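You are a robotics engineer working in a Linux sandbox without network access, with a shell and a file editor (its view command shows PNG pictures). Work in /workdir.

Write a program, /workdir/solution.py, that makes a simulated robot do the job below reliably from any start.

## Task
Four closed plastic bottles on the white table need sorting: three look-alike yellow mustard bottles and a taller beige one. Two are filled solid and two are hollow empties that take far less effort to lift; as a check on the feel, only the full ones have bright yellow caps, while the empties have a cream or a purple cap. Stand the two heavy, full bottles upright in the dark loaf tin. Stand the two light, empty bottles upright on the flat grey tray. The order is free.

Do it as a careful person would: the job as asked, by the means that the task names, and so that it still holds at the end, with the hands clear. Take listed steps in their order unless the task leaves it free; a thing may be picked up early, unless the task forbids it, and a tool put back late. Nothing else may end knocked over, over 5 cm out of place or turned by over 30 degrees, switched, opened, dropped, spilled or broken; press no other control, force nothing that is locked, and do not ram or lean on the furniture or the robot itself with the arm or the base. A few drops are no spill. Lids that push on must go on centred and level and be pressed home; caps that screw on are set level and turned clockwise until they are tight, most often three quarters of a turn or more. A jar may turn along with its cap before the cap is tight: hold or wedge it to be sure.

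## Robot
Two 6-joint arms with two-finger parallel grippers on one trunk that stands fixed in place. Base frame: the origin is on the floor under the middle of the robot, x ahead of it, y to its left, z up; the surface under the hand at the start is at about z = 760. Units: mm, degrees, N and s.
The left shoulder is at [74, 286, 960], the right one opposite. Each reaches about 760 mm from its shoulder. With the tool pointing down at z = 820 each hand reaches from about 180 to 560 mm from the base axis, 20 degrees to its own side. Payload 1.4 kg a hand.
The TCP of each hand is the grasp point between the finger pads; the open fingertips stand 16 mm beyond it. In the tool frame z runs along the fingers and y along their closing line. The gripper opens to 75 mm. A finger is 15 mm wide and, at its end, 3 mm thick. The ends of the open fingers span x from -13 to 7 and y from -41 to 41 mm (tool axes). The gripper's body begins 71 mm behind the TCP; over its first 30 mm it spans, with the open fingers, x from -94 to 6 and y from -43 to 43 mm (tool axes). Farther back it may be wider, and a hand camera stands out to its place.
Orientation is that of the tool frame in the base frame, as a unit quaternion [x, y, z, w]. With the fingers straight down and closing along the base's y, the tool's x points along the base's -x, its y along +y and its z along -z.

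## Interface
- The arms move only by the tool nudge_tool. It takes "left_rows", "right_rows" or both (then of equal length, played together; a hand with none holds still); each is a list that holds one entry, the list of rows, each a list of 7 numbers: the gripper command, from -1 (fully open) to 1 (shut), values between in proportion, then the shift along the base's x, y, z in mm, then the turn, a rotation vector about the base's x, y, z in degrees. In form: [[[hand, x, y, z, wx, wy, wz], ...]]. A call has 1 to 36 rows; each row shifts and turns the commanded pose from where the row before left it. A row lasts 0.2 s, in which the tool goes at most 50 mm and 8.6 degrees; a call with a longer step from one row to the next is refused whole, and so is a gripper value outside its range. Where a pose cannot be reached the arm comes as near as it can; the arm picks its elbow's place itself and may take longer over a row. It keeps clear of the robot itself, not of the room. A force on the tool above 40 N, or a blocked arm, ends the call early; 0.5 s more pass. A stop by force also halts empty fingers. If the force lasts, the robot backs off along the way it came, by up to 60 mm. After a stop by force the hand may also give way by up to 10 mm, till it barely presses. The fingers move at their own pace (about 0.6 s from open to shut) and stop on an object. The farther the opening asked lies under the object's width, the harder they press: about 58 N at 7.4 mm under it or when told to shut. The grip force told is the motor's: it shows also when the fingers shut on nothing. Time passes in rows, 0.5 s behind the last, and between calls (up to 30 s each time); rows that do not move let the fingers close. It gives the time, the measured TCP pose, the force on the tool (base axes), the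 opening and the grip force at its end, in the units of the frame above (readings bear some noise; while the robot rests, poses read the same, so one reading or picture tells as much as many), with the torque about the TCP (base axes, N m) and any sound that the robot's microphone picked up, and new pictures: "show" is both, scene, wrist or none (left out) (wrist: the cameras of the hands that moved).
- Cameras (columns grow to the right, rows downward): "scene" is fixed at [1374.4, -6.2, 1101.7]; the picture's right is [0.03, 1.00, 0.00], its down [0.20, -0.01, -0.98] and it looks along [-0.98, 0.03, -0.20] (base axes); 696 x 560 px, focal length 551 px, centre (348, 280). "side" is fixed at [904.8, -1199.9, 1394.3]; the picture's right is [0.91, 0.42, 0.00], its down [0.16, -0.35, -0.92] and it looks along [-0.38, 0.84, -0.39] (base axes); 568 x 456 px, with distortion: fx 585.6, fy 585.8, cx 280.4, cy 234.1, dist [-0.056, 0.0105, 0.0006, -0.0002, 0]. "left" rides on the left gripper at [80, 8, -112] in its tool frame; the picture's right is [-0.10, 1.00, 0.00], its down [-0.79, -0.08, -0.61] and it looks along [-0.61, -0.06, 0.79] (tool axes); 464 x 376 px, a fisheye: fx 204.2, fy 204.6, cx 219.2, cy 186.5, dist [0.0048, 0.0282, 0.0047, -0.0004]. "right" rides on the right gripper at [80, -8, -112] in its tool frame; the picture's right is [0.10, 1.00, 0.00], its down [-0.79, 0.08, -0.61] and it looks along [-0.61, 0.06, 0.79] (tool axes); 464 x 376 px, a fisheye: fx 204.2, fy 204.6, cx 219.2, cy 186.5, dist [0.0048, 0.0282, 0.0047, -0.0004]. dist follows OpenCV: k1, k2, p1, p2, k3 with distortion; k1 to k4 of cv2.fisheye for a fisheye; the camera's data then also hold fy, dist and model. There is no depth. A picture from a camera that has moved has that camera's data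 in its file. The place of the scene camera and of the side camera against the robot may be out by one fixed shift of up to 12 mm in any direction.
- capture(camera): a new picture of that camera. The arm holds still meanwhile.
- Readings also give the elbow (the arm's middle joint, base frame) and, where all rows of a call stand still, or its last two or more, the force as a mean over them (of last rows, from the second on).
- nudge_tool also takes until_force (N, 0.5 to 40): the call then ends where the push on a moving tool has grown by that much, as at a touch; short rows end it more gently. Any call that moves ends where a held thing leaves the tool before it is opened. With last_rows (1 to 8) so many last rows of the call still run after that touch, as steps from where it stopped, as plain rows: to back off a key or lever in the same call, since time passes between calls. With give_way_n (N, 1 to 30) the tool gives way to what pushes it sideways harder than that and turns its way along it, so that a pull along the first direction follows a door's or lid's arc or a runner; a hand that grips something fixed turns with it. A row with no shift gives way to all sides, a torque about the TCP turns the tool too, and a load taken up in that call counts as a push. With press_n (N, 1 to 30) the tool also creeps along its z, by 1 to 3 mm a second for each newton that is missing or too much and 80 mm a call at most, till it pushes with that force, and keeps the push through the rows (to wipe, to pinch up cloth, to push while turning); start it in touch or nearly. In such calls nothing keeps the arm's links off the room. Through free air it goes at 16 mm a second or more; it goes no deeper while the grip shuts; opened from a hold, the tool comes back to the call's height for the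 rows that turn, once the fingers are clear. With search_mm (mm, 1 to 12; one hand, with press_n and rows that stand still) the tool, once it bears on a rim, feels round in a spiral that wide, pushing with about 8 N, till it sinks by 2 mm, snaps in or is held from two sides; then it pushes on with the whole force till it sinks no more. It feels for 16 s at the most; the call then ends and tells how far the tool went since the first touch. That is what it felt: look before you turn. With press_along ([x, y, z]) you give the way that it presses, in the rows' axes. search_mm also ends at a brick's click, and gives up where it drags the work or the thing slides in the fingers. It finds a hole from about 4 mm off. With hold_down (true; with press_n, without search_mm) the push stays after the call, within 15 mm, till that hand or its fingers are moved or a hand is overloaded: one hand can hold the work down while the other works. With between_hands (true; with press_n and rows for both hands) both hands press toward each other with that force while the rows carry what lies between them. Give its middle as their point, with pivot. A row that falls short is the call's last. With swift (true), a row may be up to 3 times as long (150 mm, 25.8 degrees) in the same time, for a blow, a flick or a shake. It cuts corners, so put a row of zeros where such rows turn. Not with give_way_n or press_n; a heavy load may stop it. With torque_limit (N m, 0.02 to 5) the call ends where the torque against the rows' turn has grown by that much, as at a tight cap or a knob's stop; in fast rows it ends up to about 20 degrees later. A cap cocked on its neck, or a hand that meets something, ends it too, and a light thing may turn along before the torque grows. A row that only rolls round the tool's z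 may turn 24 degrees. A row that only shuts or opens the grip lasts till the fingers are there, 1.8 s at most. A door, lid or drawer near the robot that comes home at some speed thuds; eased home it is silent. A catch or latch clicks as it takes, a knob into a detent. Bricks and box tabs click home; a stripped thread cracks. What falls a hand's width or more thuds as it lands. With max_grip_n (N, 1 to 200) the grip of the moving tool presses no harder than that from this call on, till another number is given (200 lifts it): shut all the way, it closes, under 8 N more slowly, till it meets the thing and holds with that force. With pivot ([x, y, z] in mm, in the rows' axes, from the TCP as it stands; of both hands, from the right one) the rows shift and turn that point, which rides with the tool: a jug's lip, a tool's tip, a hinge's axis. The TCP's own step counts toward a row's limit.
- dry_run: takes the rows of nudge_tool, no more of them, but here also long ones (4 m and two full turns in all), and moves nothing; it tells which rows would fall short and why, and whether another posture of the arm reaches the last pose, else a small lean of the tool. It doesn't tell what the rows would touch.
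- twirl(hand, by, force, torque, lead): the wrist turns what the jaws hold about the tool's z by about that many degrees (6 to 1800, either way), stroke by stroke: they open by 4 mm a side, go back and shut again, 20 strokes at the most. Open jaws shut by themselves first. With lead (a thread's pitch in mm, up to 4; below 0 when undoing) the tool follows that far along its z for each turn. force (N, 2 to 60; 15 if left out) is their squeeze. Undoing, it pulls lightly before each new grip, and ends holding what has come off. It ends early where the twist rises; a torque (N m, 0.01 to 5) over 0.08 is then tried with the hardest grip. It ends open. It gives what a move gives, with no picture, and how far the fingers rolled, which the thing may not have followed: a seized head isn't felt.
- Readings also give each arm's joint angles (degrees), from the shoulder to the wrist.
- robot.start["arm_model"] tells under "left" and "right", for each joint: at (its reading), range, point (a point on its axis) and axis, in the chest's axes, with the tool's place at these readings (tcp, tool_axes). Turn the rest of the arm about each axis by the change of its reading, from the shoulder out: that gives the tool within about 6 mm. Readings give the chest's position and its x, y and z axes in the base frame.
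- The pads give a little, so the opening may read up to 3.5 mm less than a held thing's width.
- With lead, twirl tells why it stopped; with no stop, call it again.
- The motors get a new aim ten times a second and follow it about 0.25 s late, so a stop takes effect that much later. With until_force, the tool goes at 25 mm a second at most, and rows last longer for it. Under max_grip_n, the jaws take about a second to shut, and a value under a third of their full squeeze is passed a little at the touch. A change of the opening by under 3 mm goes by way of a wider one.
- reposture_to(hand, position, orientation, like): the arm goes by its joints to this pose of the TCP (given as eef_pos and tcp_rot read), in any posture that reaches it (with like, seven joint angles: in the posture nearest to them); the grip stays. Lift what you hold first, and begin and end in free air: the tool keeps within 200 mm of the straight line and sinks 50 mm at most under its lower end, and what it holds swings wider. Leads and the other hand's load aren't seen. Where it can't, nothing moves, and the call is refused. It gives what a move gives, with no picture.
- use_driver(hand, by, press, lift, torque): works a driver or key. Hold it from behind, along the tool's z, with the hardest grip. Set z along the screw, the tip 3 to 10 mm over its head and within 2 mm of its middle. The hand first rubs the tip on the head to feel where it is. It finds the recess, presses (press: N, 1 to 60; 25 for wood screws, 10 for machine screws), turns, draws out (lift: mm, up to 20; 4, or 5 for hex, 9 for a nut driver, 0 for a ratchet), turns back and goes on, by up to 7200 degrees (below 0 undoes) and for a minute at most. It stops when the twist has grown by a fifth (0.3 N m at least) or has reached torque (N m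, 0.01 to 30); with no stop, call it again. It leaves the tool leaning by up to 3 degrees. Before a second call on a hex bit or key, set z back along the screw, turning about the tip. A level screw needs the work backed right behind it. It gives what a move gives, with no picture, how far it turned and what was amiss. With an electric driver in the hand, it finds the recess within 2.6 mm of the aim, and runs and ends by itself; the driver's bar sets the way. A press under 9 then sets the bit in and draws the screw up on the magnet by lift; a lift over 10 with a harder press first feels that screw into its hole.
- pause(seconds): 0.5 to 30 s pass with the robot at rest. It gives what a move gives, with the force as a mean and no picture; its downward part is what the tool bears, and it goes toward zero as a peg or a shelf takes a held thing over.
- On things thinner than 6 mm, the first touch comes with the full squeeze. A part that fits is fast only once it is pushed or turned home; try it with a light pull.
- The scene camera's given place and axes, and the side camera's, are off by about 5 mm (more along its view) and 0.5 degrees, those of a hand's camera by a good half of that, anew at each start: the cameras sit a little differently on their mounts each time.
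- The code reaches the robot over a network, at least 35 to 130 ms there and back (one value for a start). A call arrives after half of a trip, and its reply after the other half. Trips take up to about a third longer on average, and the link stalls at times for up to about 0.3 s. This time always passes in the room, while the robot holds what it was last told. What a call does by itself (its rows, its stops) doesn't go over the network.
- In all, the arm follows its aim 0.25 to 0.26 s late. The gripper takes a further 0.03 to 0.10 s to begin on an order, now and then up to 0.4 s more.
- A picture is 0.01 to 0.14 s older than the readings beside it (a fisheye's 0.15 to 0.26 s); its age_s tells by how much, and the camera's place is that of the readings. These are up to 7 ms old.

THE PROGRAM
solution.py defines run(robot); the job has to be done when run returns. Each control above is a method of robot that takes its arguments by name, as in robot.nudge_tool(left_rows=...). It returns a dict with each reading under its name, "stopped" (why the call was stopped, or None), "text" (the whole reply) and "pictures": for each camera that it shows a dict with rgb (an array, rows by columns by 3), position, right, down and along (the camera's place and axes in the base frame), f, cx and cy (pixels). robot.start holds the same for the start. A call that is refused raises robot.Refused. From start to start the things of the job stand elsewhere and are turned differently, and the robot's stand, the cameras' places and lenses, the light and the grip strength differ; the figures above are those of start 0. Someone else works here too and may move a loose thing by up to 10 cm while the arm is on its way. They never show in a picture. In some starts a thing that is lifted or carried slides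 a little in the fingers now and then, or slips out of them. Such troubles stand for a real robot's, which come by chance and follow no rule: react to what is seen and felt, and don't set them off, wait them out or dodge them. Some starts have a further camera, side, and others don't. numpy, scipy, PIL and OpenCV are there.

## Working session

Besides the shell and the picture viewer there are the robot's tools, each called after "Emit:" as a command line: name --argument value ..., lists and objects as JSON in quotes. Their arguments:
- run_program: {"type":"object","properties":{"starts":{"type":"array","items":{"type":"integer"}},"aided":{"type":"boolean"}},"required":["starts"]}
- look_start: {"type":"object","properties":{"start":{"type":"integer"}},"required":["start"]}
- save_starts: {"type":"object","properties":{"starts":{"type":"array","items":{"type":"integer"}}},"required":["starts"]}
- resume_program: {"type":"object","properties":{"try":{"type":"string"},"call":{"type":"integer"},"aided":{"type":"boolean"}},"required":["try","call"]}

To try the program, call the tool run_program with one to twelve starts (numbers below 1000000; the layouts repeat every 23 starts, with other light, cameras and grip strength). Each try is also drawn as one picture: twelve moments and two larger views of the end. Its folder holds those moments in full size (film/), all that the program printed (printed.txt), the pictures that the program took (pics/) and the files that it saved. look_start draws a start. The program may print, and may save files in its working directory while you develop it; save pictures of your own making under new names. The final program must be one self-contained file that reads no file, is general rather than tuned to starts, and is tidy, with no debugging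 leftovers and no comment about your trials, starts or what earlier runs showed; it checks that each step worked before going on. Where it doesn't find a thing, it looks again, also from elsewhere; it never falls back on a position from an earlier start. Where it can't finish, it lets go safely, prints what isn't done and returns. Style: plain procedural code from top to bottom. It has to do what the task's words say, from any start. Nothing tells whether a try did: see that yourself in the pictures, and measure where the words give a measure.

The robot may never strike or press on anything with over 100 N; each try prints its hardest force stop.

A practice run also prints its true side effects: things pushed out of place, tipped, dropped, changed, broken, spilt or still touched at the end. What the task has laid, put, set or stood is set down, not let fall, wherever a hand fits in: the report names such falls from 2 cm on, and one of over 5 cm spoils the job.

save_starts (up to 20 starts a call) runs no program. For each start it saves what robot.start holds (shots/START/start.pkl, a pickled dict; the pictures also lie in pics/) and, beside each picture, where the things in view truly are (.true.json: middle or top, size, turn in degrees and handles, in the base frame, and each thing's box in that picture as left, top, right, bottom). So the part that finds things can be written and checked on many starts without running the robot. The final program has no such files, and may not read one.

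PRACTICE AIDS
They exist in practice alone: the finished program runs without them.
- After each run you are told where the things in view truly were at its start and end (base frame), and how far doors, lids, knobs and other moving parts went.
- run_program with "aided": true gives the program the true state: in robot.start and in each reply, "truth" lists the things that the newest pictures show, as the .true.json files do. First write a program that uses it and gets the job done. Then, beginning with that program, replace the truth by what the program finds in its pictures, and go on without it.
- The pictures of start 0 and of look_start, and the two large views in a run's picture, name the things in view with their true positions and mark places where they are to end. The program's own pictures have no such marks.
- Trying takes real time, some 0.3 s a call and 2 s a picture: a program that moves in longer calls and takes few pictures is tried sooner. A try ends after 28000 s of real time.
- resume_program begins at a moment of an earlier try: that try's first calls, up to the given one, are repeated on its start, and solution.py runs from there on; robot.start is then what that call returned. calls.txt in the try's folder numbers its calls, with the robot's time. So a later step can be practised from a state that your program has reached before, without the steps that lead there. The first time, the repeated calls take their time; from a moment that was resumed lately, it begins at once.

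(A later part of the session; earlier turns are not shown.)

View /workdir/view/sc0.jpg

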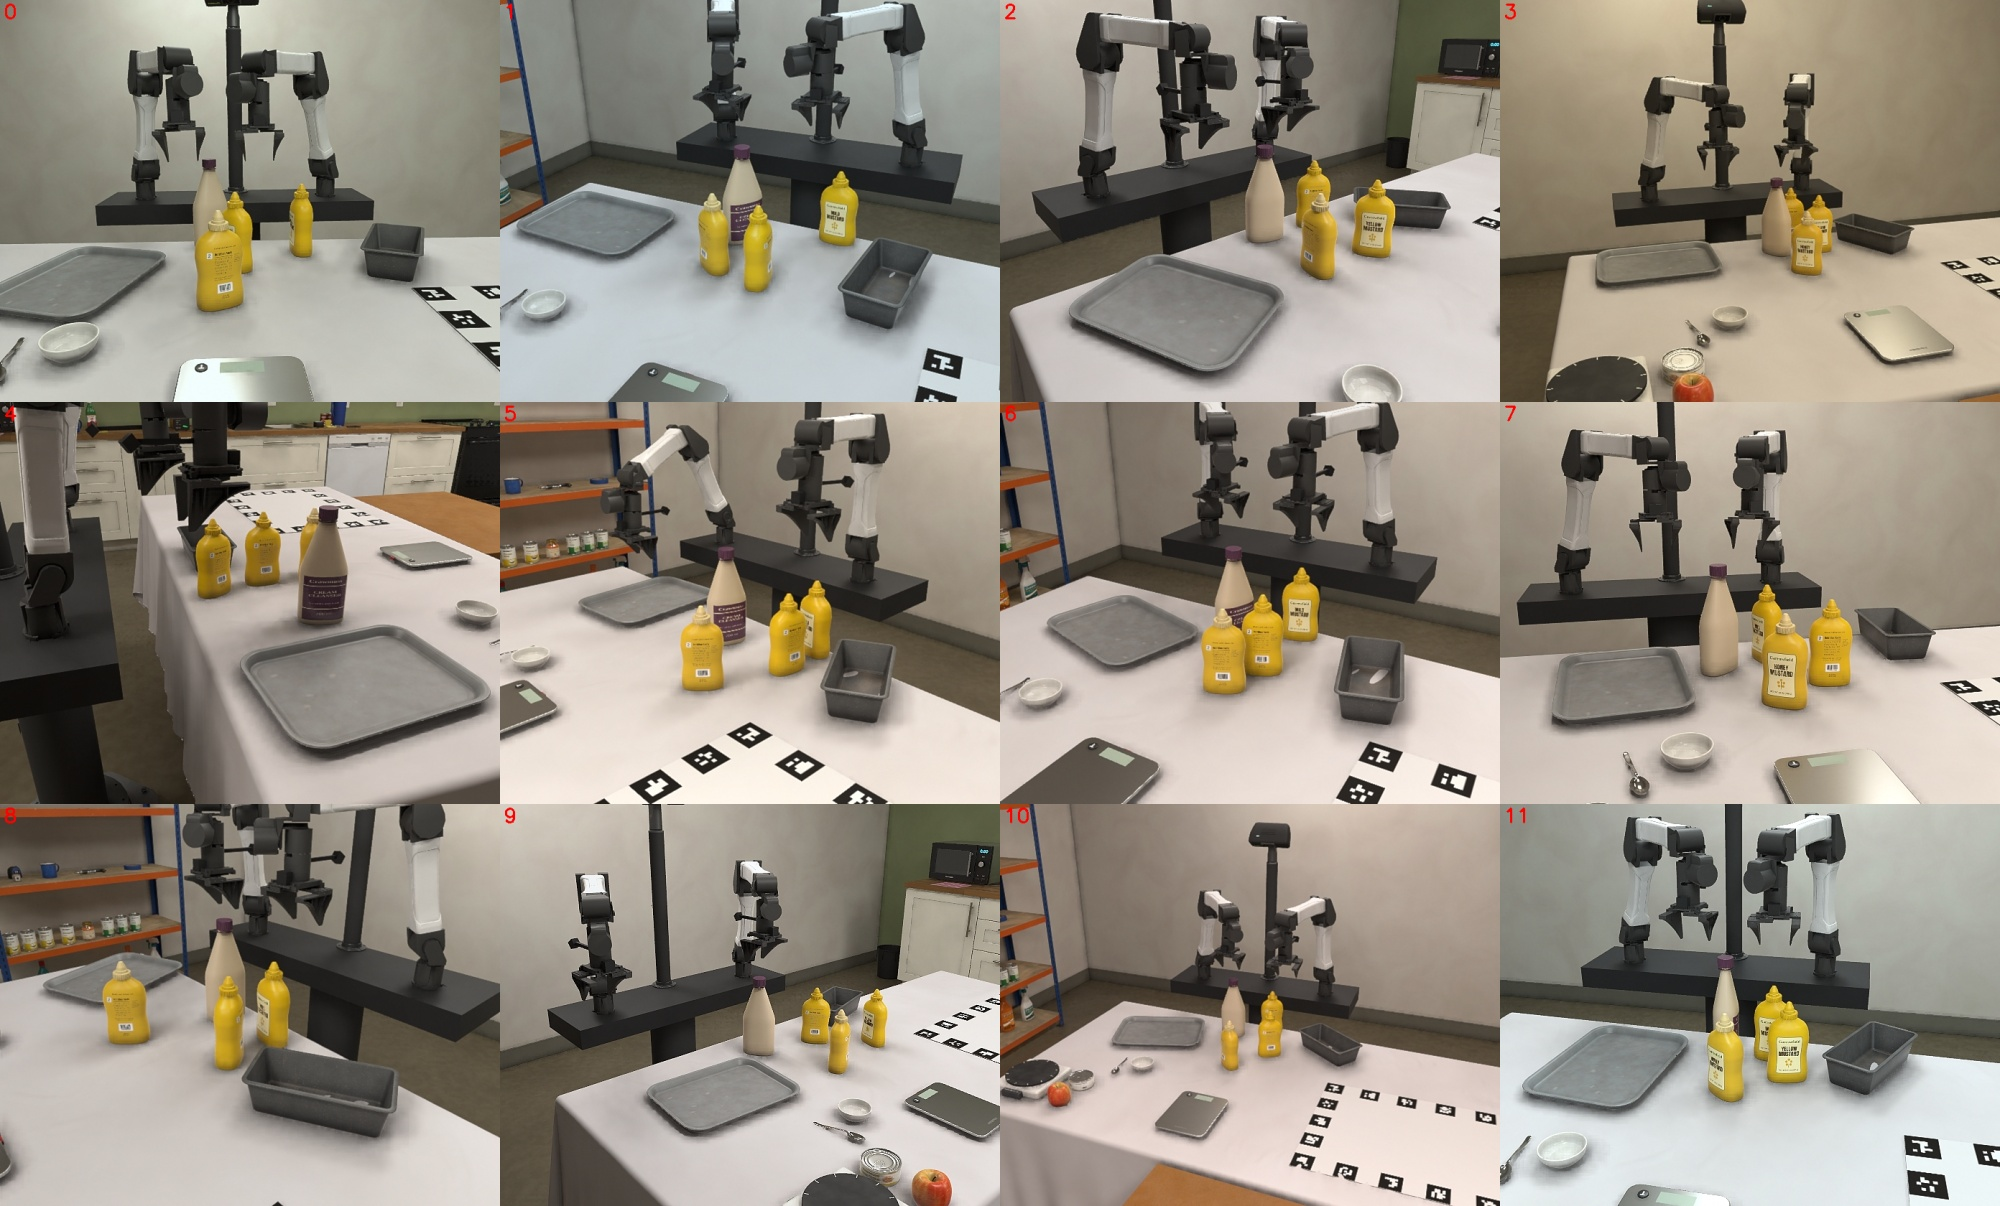

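View /workdir/view/si0.jpg

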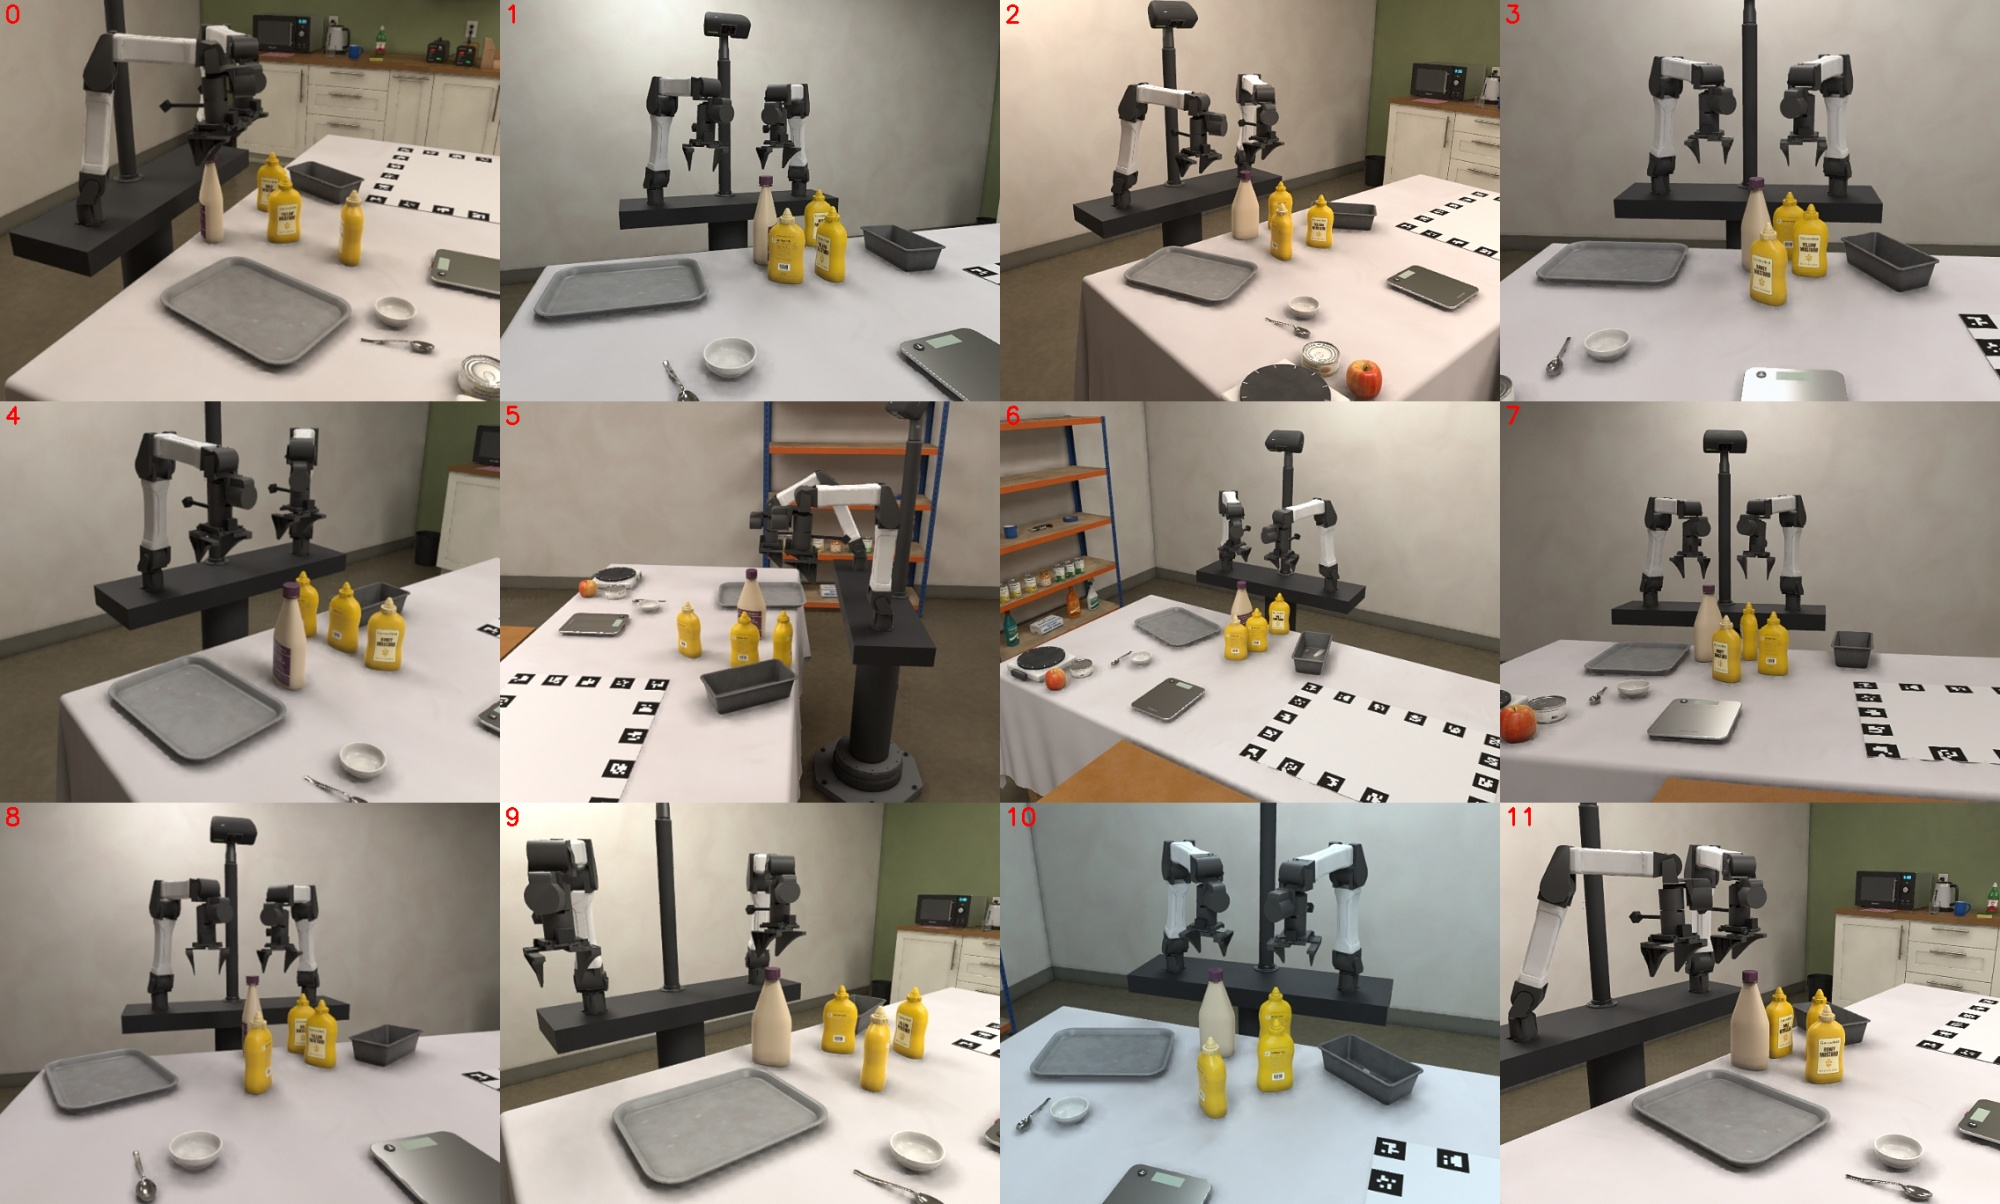

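View /workdir/view/l0.jpg

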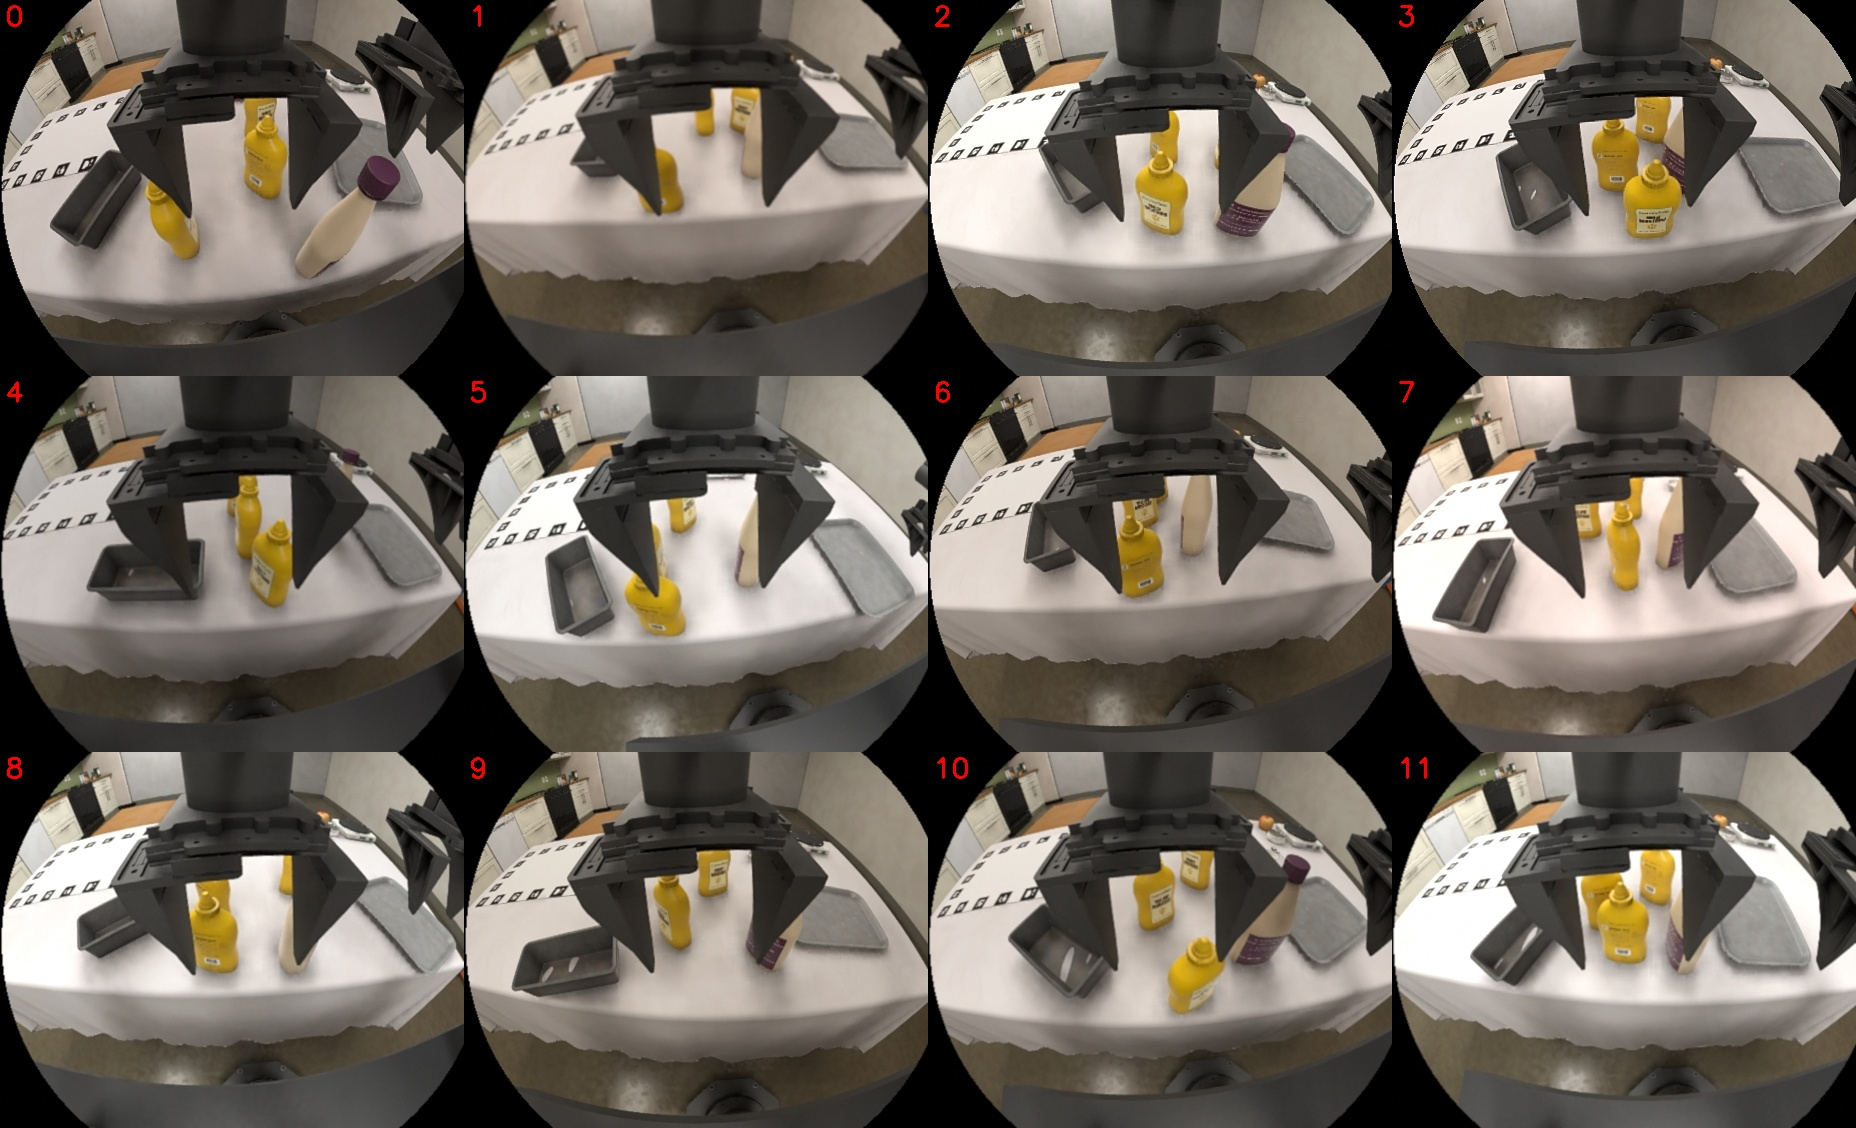

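```bash
cd /workdir; cat > crops.py <<'E'
import pickle,json,cv2,numpy as np,os
def crops(name,n,H,pad=12,extra_top=0):
    L=[]
    for s in range(32):
        for t in json.load(open(f'shots/{s}/pics/000_scene.true.json'))['things']:
            if name in t['name'] and 'box' in t:
                b=t['box'];L.append((-(b[2]-b[0])*(b[3]-b[1]),s,b))
    L.sort();out=[]
    for _,s,b in L[:n]:
        im=pickle.load(open(f'shots/{s}/start.pkl','rb'))['pictures']['scene']['rgb'][:,:,::-1]
        c=im[max(0,b[1]-pad-extra_top):b[3]+pad,max(0,b[0]-pad):b[2]+pad]
        out.append(cv2.resize(c,(int(c.shape[1]*H/c.shape[0]),H),interpolation=cv2.INTER_CUBIC))
    return np.hstack(out)
rows=[crops('honey',6,560,12,30),crops('cleanser bottle',6,560,12,15),crops('tin',4,300)]
W=max(r.shape[1] for r in rows)
cv2.imwrite('view/crops.jpg',np.vstack([cv2.copyMakeBorder(r,0,0,0,W-r.shape[1],0) for r in rows]))
E
python3 crops.py
```

```text
(no output)
```

View /workdir/view/crops.jpg

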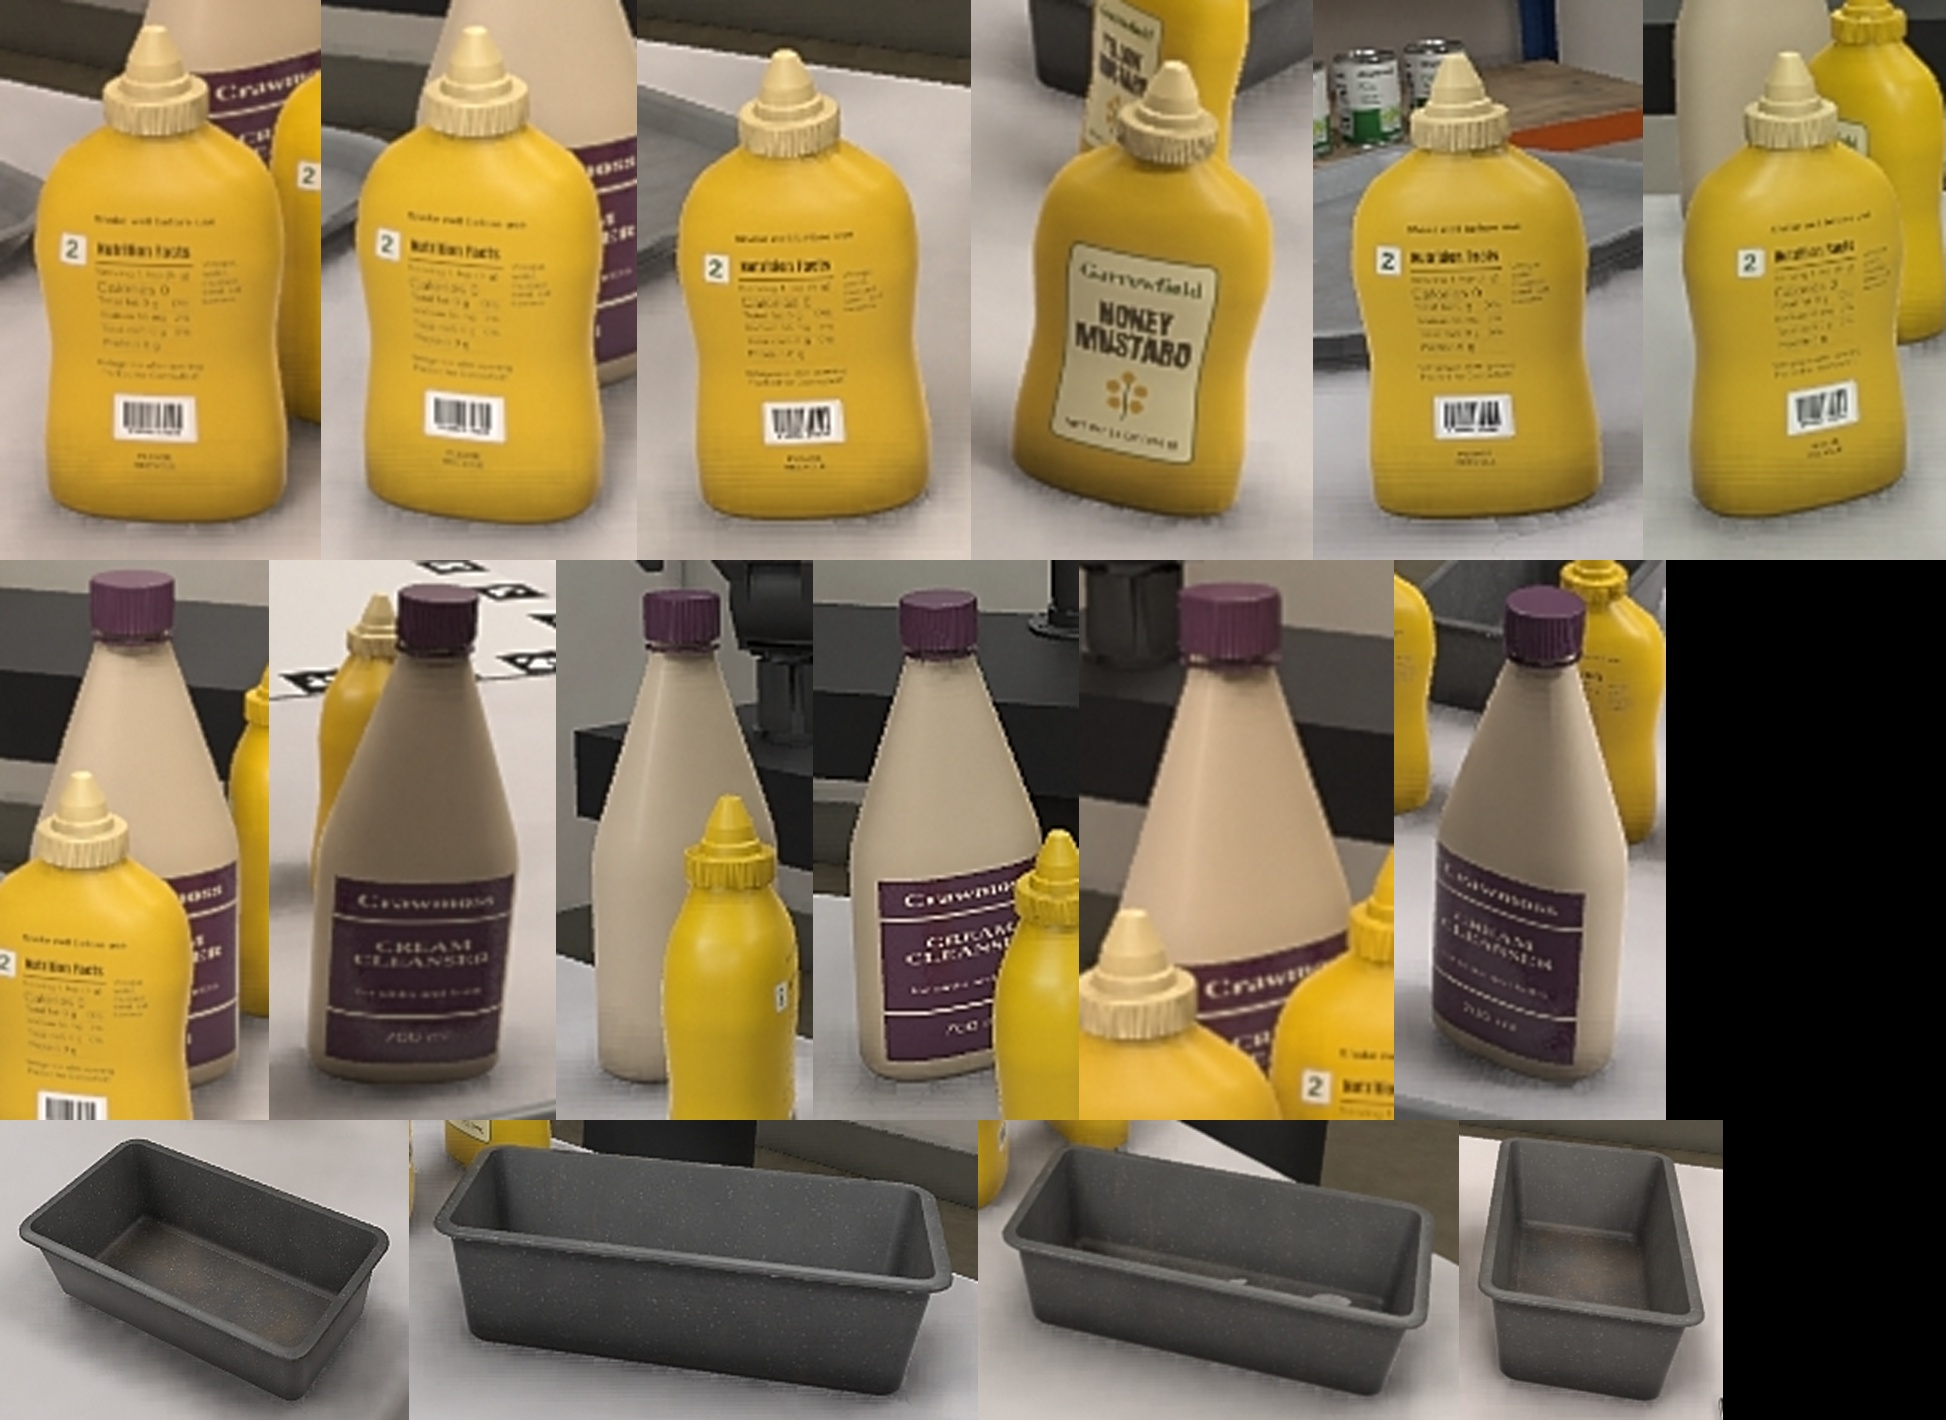

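```bash
mkdir -p /workdir/dev && cd /workdir/dev && cat > kin.py <<'E'
import numpy as np
from scipy.spatial.transform import Rotation as Rot
BASE={'left':np.array([60.,300.]),'right':np.array([60.,-300.])}
UP=np.array([0,0,1.])
def tool_rot(az,pitch):
    a,p=np.radians(az),np.radians(pitch)
    h=np.array([np.cos(a),np.sin(a),0])
    z=np.sin(p)*h-np.cos(p)*UP
    x=-np.cos(p)*h-np.sin(p)*UP
    return np.column_stack([x,np.cross(z,x),z])
def ik(hand,p,R):
    W=p-44*R[:,0]-167*R[:,2]
    d=W[:2]-BASE[hand]; phi=np.arctan2(d[1],d[0])
    h=np.array([np.cos(phi),np.sin(phi),0]); n=np.cross(UP,h)
    z=R[:,2]
    s=np.arctan2(z@h,z@UP)%(2*np.pi)
    u=np.sin(s)*h+np.cos(s)*UP
    q5=np.degrees(np.arcsin(np.clip(z@n,-1,1)))
    r=np.hypot(*d)-20-73.4*np.sin(s); zz=W[2]-960-73.4*np.cos(s)
    D=np.hypot(r,zz); c=(D*D-264**2-252.2**2)/(2*264*252.2)
    if abs(c)>1: return None
    e=np.arccos(c)
    q2=np.arctan2(r,zz)-np.arctan2(252.2*np.sin(e),264+252.2*np.cos(e))
    q3=np.degrees(e)+13.76
    q4=np.degrees(s-q2)-q3
    x0=np.cross(n,u)
    q6=np.degrees(np.arctan2(np.cross(x0,R[:,0])@z,x0@R[:,0]))
    return np.array([np.degrees(phi),np.degrees(q2),q3,q4,q5,q6])
def fk_model(m,q,chest=np.array([0,0,960.])):
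    R=np.eye(3);t=np.zeros(3)
    for i in range(7):
        ax=np.array(m['axis'][i]);
        if not ax.any(): continue
        Ri=Rot.from_rotvec(ax/np.linalg.norm(ax)*np.radians(q[i]-m['at'][i])).as_matrix()
        pt=np.array(m['point'][i])
        t=t+R@(pt-Ri@pt);R=R@Ri
    return R@np.array(m['tcp'])+t+chest,R@np.array(m['tool_axes']).T
if __name__=='__main__':
    import pickle
    for s in (0,5,9):
        d=pickle.load(open(f'../shots/{s}/start.pkl','rb'))
        for h in('left','right'):
            print(h,ik(h,np.array(d[h+'_eef_pos']),Rot.from_quat(d[h+'_tcp_rot']).as_matrix()).round(1),d[h+'_joint angles'])
            q=[10,40,0,60,20,70,30]
            p,R=fk_model(d['arm_model'][h],q); print('  ',ik(h,p,R).round(1))
E
python3 kin.py
cat > exp1_body.py <<'E'
import pickle
LOG=[]
def run(robot):
    cmd={h:[np.array(robot.start[h+'_eef_pos']),Rot.from_quat(robot.start[h+'_tcp_rot']).as_matrix()] for h in BASE}
    LOG.append(('start',None,robot.start))
    def go(tg,tag,show='wrist'):
        n=1
        for h,(p,R) in tg.items():
            n=max(n,int(np.ceil(np.linalg.norm(p-cmd[h][0])/30)),int(np.ceil(np.degrees(Rot.from_matrix(R@cmd[h][1].T).magnitude())/6)))
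        kw={}
        for h,(p,R) in tg.items():
            row=[-1.0]+list(map(float,(p-cmd[h][0])/n))+list(map(float,np.degrees(Rot.from_matrix(R@cmd[h][1].T).as_rotvec())/n))
            kw[h+'_rows']=[[row]*n+[[-1.0,0,0,0,0,0,0]]*2]
            cmd[h]=[p,R]
        r=robot.nudge_tool(show=show,**kw)
        for h in tg:
            e=np.degrees(Rot.from_matrix(Rot.from_quat(r[h+'_tcp_rot']).as_matrix()@cmd[h][1].T).as_rotvec())
            print(tag,h,'err',(np.array(r[h+'_eef_pos'])-cmd[h][0]).round(1),e.round(1),'F',r[h+'_contact_force'],r[h+'_joint angles'],r['stopped'],r['time'])
        LOG.append((tag,{h:list(cmd[h]) for h in cmd},r))
        return r
    r=go({h:(cmd[h][0],cmd[h][1]) for h in BASE},'zero','none')
    print(r['text'])
    sg={'left':1,'right':-1}
    r=go({h:(cmd[h][0]+np.array([40,0,90.]),tool_rot(0,30)) for h in BASE},'up','none')
    for i,(x,y,z,az,pt) in enumerate([(380,200,1150,-15,40),(400,200,1250,-15,50),(480,180,1200,-20,45),(520,180,1100,-20,45),(420,300,1150,10,40),(450,350,1100,-40,45),(520,380,1080,-60,50),(350,350,1050,-30,30),(600,300,1050,0,60),(400,300,1050,30,30),(400,200,1250,-15,50)]):
        r=go({h:(np.array([x,y*sg[h],z*1.]),tool_rot(az*sg[h],pt)) for h in BASE},f'p{i}','both' if i in(1,6) else 'wrist')
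    print(r['text'])
    pickle.dump(LOG,open('log.pkl','wb'))
E
sed '/^if __name__/,$d' kin.py | cat - exp1_body.py > ../solution.py
```

```text
left [-43.7  16.6  77.2  85.7   0.4 -43.4] [43.6, 16.6, 0.0, 77.3, 85.7, 90.4, 43.5]
   [-10.  40.  60.  20. -20. -30.]
right [28.2 11.4 83.1 84.3 -0.2 28.1] [28.2, 11.4, 0.0, 83.1, 84.3, 90.3, 28.2]
   [10. 40. 60. 20. 20. 30.]
left [ 2.5  0.8 91.4 87.8  0.5  3.1] [-2.5, 0.7, 0.0, 91.5, 87.7, 90.5, -3.1]
   [-10.  40.  60.  20. -20. -30.]
right [-0.3 26.8 93.3 59.9 -0.5 -0.3] [-0.3, 26.8, 0.0, 93.3, 59.9, 90.5, -0.2]
   [10. 40. 60. 20. 20. 30.]
left [-27.9  10.5  85.1  84.3   0.3 -27.5] [27.9, 10.5, 0.0, 85.2, 84.3, 90.3, 27.5]
   [-10.  40.  60.  20. -20. -30.]
right [-25.4   5.7  91.4  83.   -0.6 -25.3] [-25.4, 5.7, 0.0, 91.5, 82.9, 90.6, -25.2]
   [10. 40. 60. 20. 20. 30.]
```

Emit:
run_program --starts '[2]' --aided true

```text
start 2: the program ran to its end; ended at 27 s after 13 calls; force stops 0; side effects: none; picture: runs/003_start2/film.png
truly, at the start (base frame, mm): cleanser bottle middle [407.0, 2.0, 881.0], turned -109.0 degrees; object tray middle [536.0, -329.0, 771.0], turned 23.0 degrees; mild mustard bottle middle [428.0, 158.0, 840.0], turned -117.0 degrees; mustard bottle middle [633.0, 148.0, 840.0], turned 34.0 degrees; honey mustard bottle middle [608.0, -16.0, 840.0], turned 170.0 degrees; nozzle cap middle [428.0, 158.0, 929.0], turned -117.0 degrees; cleanser cap middle [407.0, 2.0, 995.0], turned -109.0 degrees; nozzle cap middle [633.0, 148.0, 929.0], turned 34.0 degrees; nozzle cap middle [608.0, -16.0, 929.0], turned 170.0 degrees; loaf tin middle [561.0, 367.0, 795.0], turned 38.0 degrees
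truly, at the end (base frame, mm): cleanser bottle middle [407.0, 2.0, 881.0], turned -109.0 degrees; object tray middle [536.0, -329.0, 771.0], turned 23.0 degrees; mild mustard bottle middle [428.0, 158.0, 840.0], turned -117.0 degrees; loaf tin top [561.0, 367.0, 764.0], turned 38.0 degrees; mustard bottle middle [633.0, 148.0, 840.0], turned 34.0 degrees; honey mustard bottle middle [608.0, -16.0, 840.0], turned 170.0 degrees; cleanser cap middle [407.0, 2.0, 995.0], turned -109.0 degrees; nozzle cap middle [428.0, 158.0, 929.0], turned -117.0 degrees; nozzle cap middle [633.0, 148.0, 929.0], turned 34.0 degrees; nozzle cap middle [608.0, -16.0, 929.0], turned 170.0 degrees
1, 52.6, -48.5] None 15.5
p5 right err [-12.3  -2.3   3.9] [ 0.3 -0.7 -0.9] F [-2.7, 2.8, -3.3] [-19.2, 8.3, 0.0, 73.2, 70.0, 52.6, -48.6] None 15.5
p6 left err [-31.3  -6.4  11. ] [ 0.7 -0.2  6.7] F [0.3, -1.4, 0.3] [-22.3, 30.4, 0.0, 46.1, 86.8, 42.7, -68.5] None 16.7
p6 right err [-29.5   7.6   9.8] [-0.9 -0.2 -6. ] F [-7.6, 5.4, -6.4] [-22.0, 31.3, 0.0, 44.8, 87.7, 42.7, -69.2] None 16.7
p7 left err [-27.3  -5.    9.5] [ 2.2 -0.9  5.9] F [1.7, 1.6, 2.3] [-14.5, -14.3, 0.0, 100.4, 68.6, 73.6, -35.5] None 18.9
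p7 right err [-26.4   3.7  11.4] [-1.6 -0.9 -5.1] F [1.7, -1.2, 1.3] [-15.4, -13.7, 0.0, 99.5, 69.4, 72.4, -36.8] None 18.9
p8 left err [-35.   -5.7   8.2] [-1.2  0.8  6.4] F [-3.6, 0.7, -1.3] [2.5, 10.9, 0.0, 92.7, 17.4, 97.0, 5.5] None 21.7
p8 right err [-32.5   5.8   9.2] [ 1.1  0.9 -5.4] F [-4.9, -0.2, -0.6] [2.2, 11.4, 0.0, 91.9, 17.7, 96.0, 4.8] None 21.7
p9 left err [-31.7  -7.4   3.1] [1.9 2.2 6.1] F [-0.2, 1.3, -2.0] [8.0, -1.6, 0.0, 90.4, 71.1, 111.8, 39.4] None 24.3
p9 right err [-28.8   6.    4.9] [-1.4  1.8 -5.1] F [-0.2, -1.0, -2.0] [7.2, -1.7, 0.0, 90.3, 70.2, 110.6, 37.8] None 24.3
p10 left err [-29.1   0.8  -2.6] [-0.5  0.8  9.4] F [-2.3, 1.4, -6.4] [22.3, 5.8, 0.0, 38.9, 87.2, 102.2, 11.6] None 26.7
p10 right err [-28.8  -2.   -1.1] [ 0.4  0.9 -8.2] F [-1.4, -0.8, -3.9] [21.6, 6.0, 0.0, 38.3, 87.4, 100.7, 10.2] None 26.7
time: 26.7
left_eef_pos: [370.9, 200.8, 1247.4]
left_tcp_rot: [0.042, 0.908, -0.025, 0.416]
left_contact_force: [-2.3, 1.4, -6.4]
left_torque: [-0.04, -0.09, 0.01]
left_opening: 75.0
left_finger_force: 0.0
left_joint angles: [22.3, 5.8, 0.0, 38.9, 87.2, 102.2, 11.6]
left_elbow: [103.7, 281.5, 1224.7]
left hand out of reach, approached as far as the arm can: row 9 (row 9: joint 4 at its end (1 is at the shoulder); short by 14.0 mm and 3.0 degrees)
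right_eef_pos: [371.2, -202.0, 1248.9]
right_tcp_rot: [-0.052, 0.908, 0.029, 0.415]
right_contact_force: [-1.4, -0.8, -3.9]
right_torque: [0.01, -0.05, -0.02]
right_opening: 74.7
right_finger_force: 0.0
right_joint angles: [21.6, 6.0, 0.0, 38.3, 87.4, 100.7, 10.2]
right_elbow: [105.1, -281.3, 1221.3]
right hand out of reach, approached as far as the arm can: row 9 (row 9: joint 4 at its end (1 is at the shoulder); short by 12.0 mm and 2.0 degrees)
left joints allow a turn about the tool's z of: [130.0, -110.0]
right joints allow a turn about the tool's z of: [110.0, -130.0]
chest position: [-0.0, 0.0, 960.0]
chest axes: [[1.0, 0.0, 0.0], [0.0, 1.0, 0.0], [0.0, 0.0, 1.0]]
```

```bash
cd /workdir; ls runs/003_start2 runs/003_start2/pics | head -30; head -42 runs/003_start2/printed.txt | cut -c1-200; cat runs/003_start2/calls.txt | cut -c1-200 | head -5
```

```text
runs/003_start2:
calls.txt
film
film.png
log.pkl
pics
printed.txt
solution.py

runs/003_start2/pics:
000_left.json
000_left.png
000_right.json
000_right.png
000_scene.json
000_scene.png
000_side.json
000_side.png
003_left.json
003_left.png
003_right.json
003_right.png
005_left.json
005_left.png
005_right.json
005_right.png
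005_scene.json
005_scene.png
006_left.json
006_left.png
zero left err [0.  0.1 0. ] [0. 0. 0.] F [0.5, 0.5, -0.6] [27.3, 9.7, 0.0, 86.1, 84.2, 89.9, 27.3] None 1.2
zero right err [0. 0. 0.] [0. 0. 0.] F [0.5, 0.7, 0.5] [28.1, 10.8, 0.0, 84.8, 84.3, 89.5, 28.0] None 1.2
time: 1.2
left_eef_pos: [295.4, 155.7, 1014.8]
left_tcp_rot: [0.0, 1.0, -0.001, 0.0]
left_contact_force: [0.5, 0.5, -0.6]
left_mean force: [-0.13, 0.11, -0.03]
left_torque: [-0.03, 0.0, 0.01]
left_opening: 75.0
left_finger_force: 0.0
left_joint angles: [27.3, 9.7, 0.0, 86.1, 84.2, 89.9, 27.3]
left_elbow: [118.4, 271.0, 1217.5]
right_eef_pos: [297.5, -148.2, 1014.9]
right_tcp_rot: [-0.001, 1.0, 0.004, -0.001]
right_contact_force: [0.5, 0.7, 0.5]
right_mean force: [-0.14, 0.02, 0.16]
right_torque: [-0.01, 0.01, 0.01]
right_opening: 74.7
right_finger_force: 0.0
right_joint angles: [28.1, 10.8, 0.0, 84.8, 84.3, 89.5, 28.0]
right_elbow: [121.4, -267.0, 1218.6]
left joints allow a turn about the tool's z of: [150.0, -90.0]
right joints allow a turn about the tool's z of: [90.0, -150.0]
chest position: [-0.0, 0.0, 960.0]
chest axes: [[1.0, 0.0, 0.0], [0.0, 1.0, 0.0], [0.0, 0.0, 1.0]]
up left err [ 0.   0.7 -5. ] [0.4 1.4 0.1] F [0.0, 0.9, -2.4] [31.7, -0.5, 0.0, 78.3, 77.5, 105.0, 28.5] None 3.4
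up right err [-0.5 -1.5 -4.5] [-0.4  1.4 -0.1] F [-0.5, -1.5, -1.5] [32.7, 0.8, 0.0, 76.9, 77.9, 105.5, 29.4] None 3.4
p0 left err [-0.5  0.  -4.5] [ 0.5  0.9 -0. ] F [-0.2, -0.9, -2.4] [18.2, -3.1, 0.0, 74.2, 70.0, 92.2, 2.3] None 5.2
p0 right err [-1.2 -0.4 -4.6] [-0.6  0.8 -0.2] F [0.2, 1.0, 0.5] [18.3, -3.4, 0.0, 74.5, 69.9, 92.4, 2.5] None 5.2
p1 left err [-1.  -0.1  2. ] [-0.1 -0.4  0.1] F [-3.9, -0.4, -8.0] [17.1, 11.9, 0.0, 30.7, 87.0, 91.8, 1.4] None 7.1
p1 right err [ 0.6  0.2 -1. ] [-0.1  0.2  0.1] F [-1.0, 0.7, -3.2] [16.9, 12.2, 0.0, 31.1, 86.9, 91.4, 1.2] None 7.1
p2 left err [-13.8   1.    6.4] [-0.1 -1.2  1. ] F [1.0, -0.6, 1.7] [15.8, 27.6, 0.0, 19.6, 86.7, 87.9, -2.5] None 8.7
p2 right err [-12.9  -2.8   5.9] [ 0.2 -1.3 -1. ] F [1.6, 0.7, 3.8] [15.4, 26.4, 0.0, 22.0, 85.4, 87.6, -2.7] None 8.7
p3 left err [-12.9   0.2   0.7] [ 0.  -0.1  0.7] F [4.2, -1.6, 3.4] [14.0, 14.8, 0.0, 68.9, 51.4, 86.3, -3.8] None 10.5
p3 right err [-11.1  -2.7   0.3] [ 0.2 -0.4 -0.7] F [2.3, 1.4, 1.2] [13.6, 14.6, 0.0, 69.6, 50.5, 86.0, -4.0] None 10.5
p4 left err [-7.5  0.8 -0.9] [ 0.4 -0.1  0. ] F [1.6, -0.6, -0.8] [2.6, 0.4, 0.0, 70.3, 69.8, 98.4, 9.5] None 12.7
p4 right err [-10.7  -2.   -1.9] [-0.4 -0.  -0. ] F [-0.4, 0.1, -3.1] [2.4, -0.3, 0.0, 71.2, 69.7, 98.3, 9.4] None 12.7
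p5 left err [-12.2   2.4   4.7] [-0.3 -0.7  0.9] F [-3.7, -2.7, -2.9] [-19.2, 8.4, 0.0, 73.0, 70.1, 52.6, -48.5] None 15.5
p5 right err [-12.3  -2.3   3.9] [ 0.3 -0.7 -0.9] F [-2.7, 2.8, -3.3] [-19.2, 8.3, 0.0, 73.2, 70.0, 52.6, -48.6] None 15.5
p6 left err [-31.3  -6.4  11. ] [ 0.7 -0.2  6.7] F [0.3, -1.4, 0.3] [-22.3, 30.4, 0.0, 46.1, 86.8, 42.7, -68.5] None 16.7
p6 right err [-29.5   7.6   9.8] [-0.9 -0.2 -6. ] F [-7.6, 5.4, -6.4] [-22.0, 31.3, 0.0, 44.8, 87.7, 42.7, -69.2] None 16.7
p7 left err [-27.3  -5.    9.5] [ 2.2 -0.9  5.9] F [1.7, 1.6, 2.3] [-14.5, -14.3, 0.0, 100.4, 68.6, 73.6, -35.5] None 18.9
1 1.2 s nudge_tool
2 3.4 s nudge_tool
3 5.2 s nudge_tool
4 7.1 s nudge_tool
5 8.7 s nudge_tool
```

```bash
cd /workdir; python3 - <<'E'
import pickle,cv2,numpy as np
L=pickle.load(open('runs/003_start2/log.pkl','rb'))
ims=[]
for tag,c,r in L:
    if tag in('p0','p1','p2','p3','p4','p6'):
        for h in('left','right'):
            im=r['pictures'][h]['rgb'][::-1,::-1,::-1].copy();cv2.putText(im,tag+h[0],(5,25),0,.8,(0,0,255),2);ims.append(im)
cv2.imwrite('view/a.jpg',np.vstack([np.hstack(ims[i:i+4]) for i in range(0,12,4)]))
r=L[4][2];print(r.keys()); print(r['truth'] if not isinstance(r['truth'],list) else r['truth'][:3])
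E
```

```text
dict_keys(['stopped', 'text', 'time', 'left_eef_pos', 'left_tcp_rot', 'left_contact_force', 'left_mean force', 'left_torque', 'left_opening', 'left_finger_force', 'left_joint angles', 'left_elbow', 'right_eef_pos', 'right_tcp_rot', 'right_contact_force', 'right_mean force', 'right_torque', 'right_opening', 'right_finger_force', 'right_joint angles', 'right_elbow', "left joints allow a turn about the tool's z of", "right joints allow a turn about the tool's z of", 'chest position', 'chest axes', 'truth', 'pictures'])
[{'name': 'cleanser bottle', 'centre': [407.0, 2.0, 881.0], 'size': [99.0, 61.0, 243.0], 'yaw': -109.0, 'tilt': 0, 'foot_top_z': [760.0, 1003.0]}, {'name': 'object tray', 'centre': [536.0, -329.0, 771.0], 'size': [360.0, 270.0, 22.0], 'yaw': 23.0, 'tilt': 0, 'foot_top_z': [760.0, 782.0]}, {'name': 'mild mustard bottle', 'centre': [428.0, 158.0, 840.0], 'size': [91.0, 55.0, 160.0], 'yaw': -117.0, 'tilt': 0, 'foot_top_z': [760.0, 920.0]}]
```

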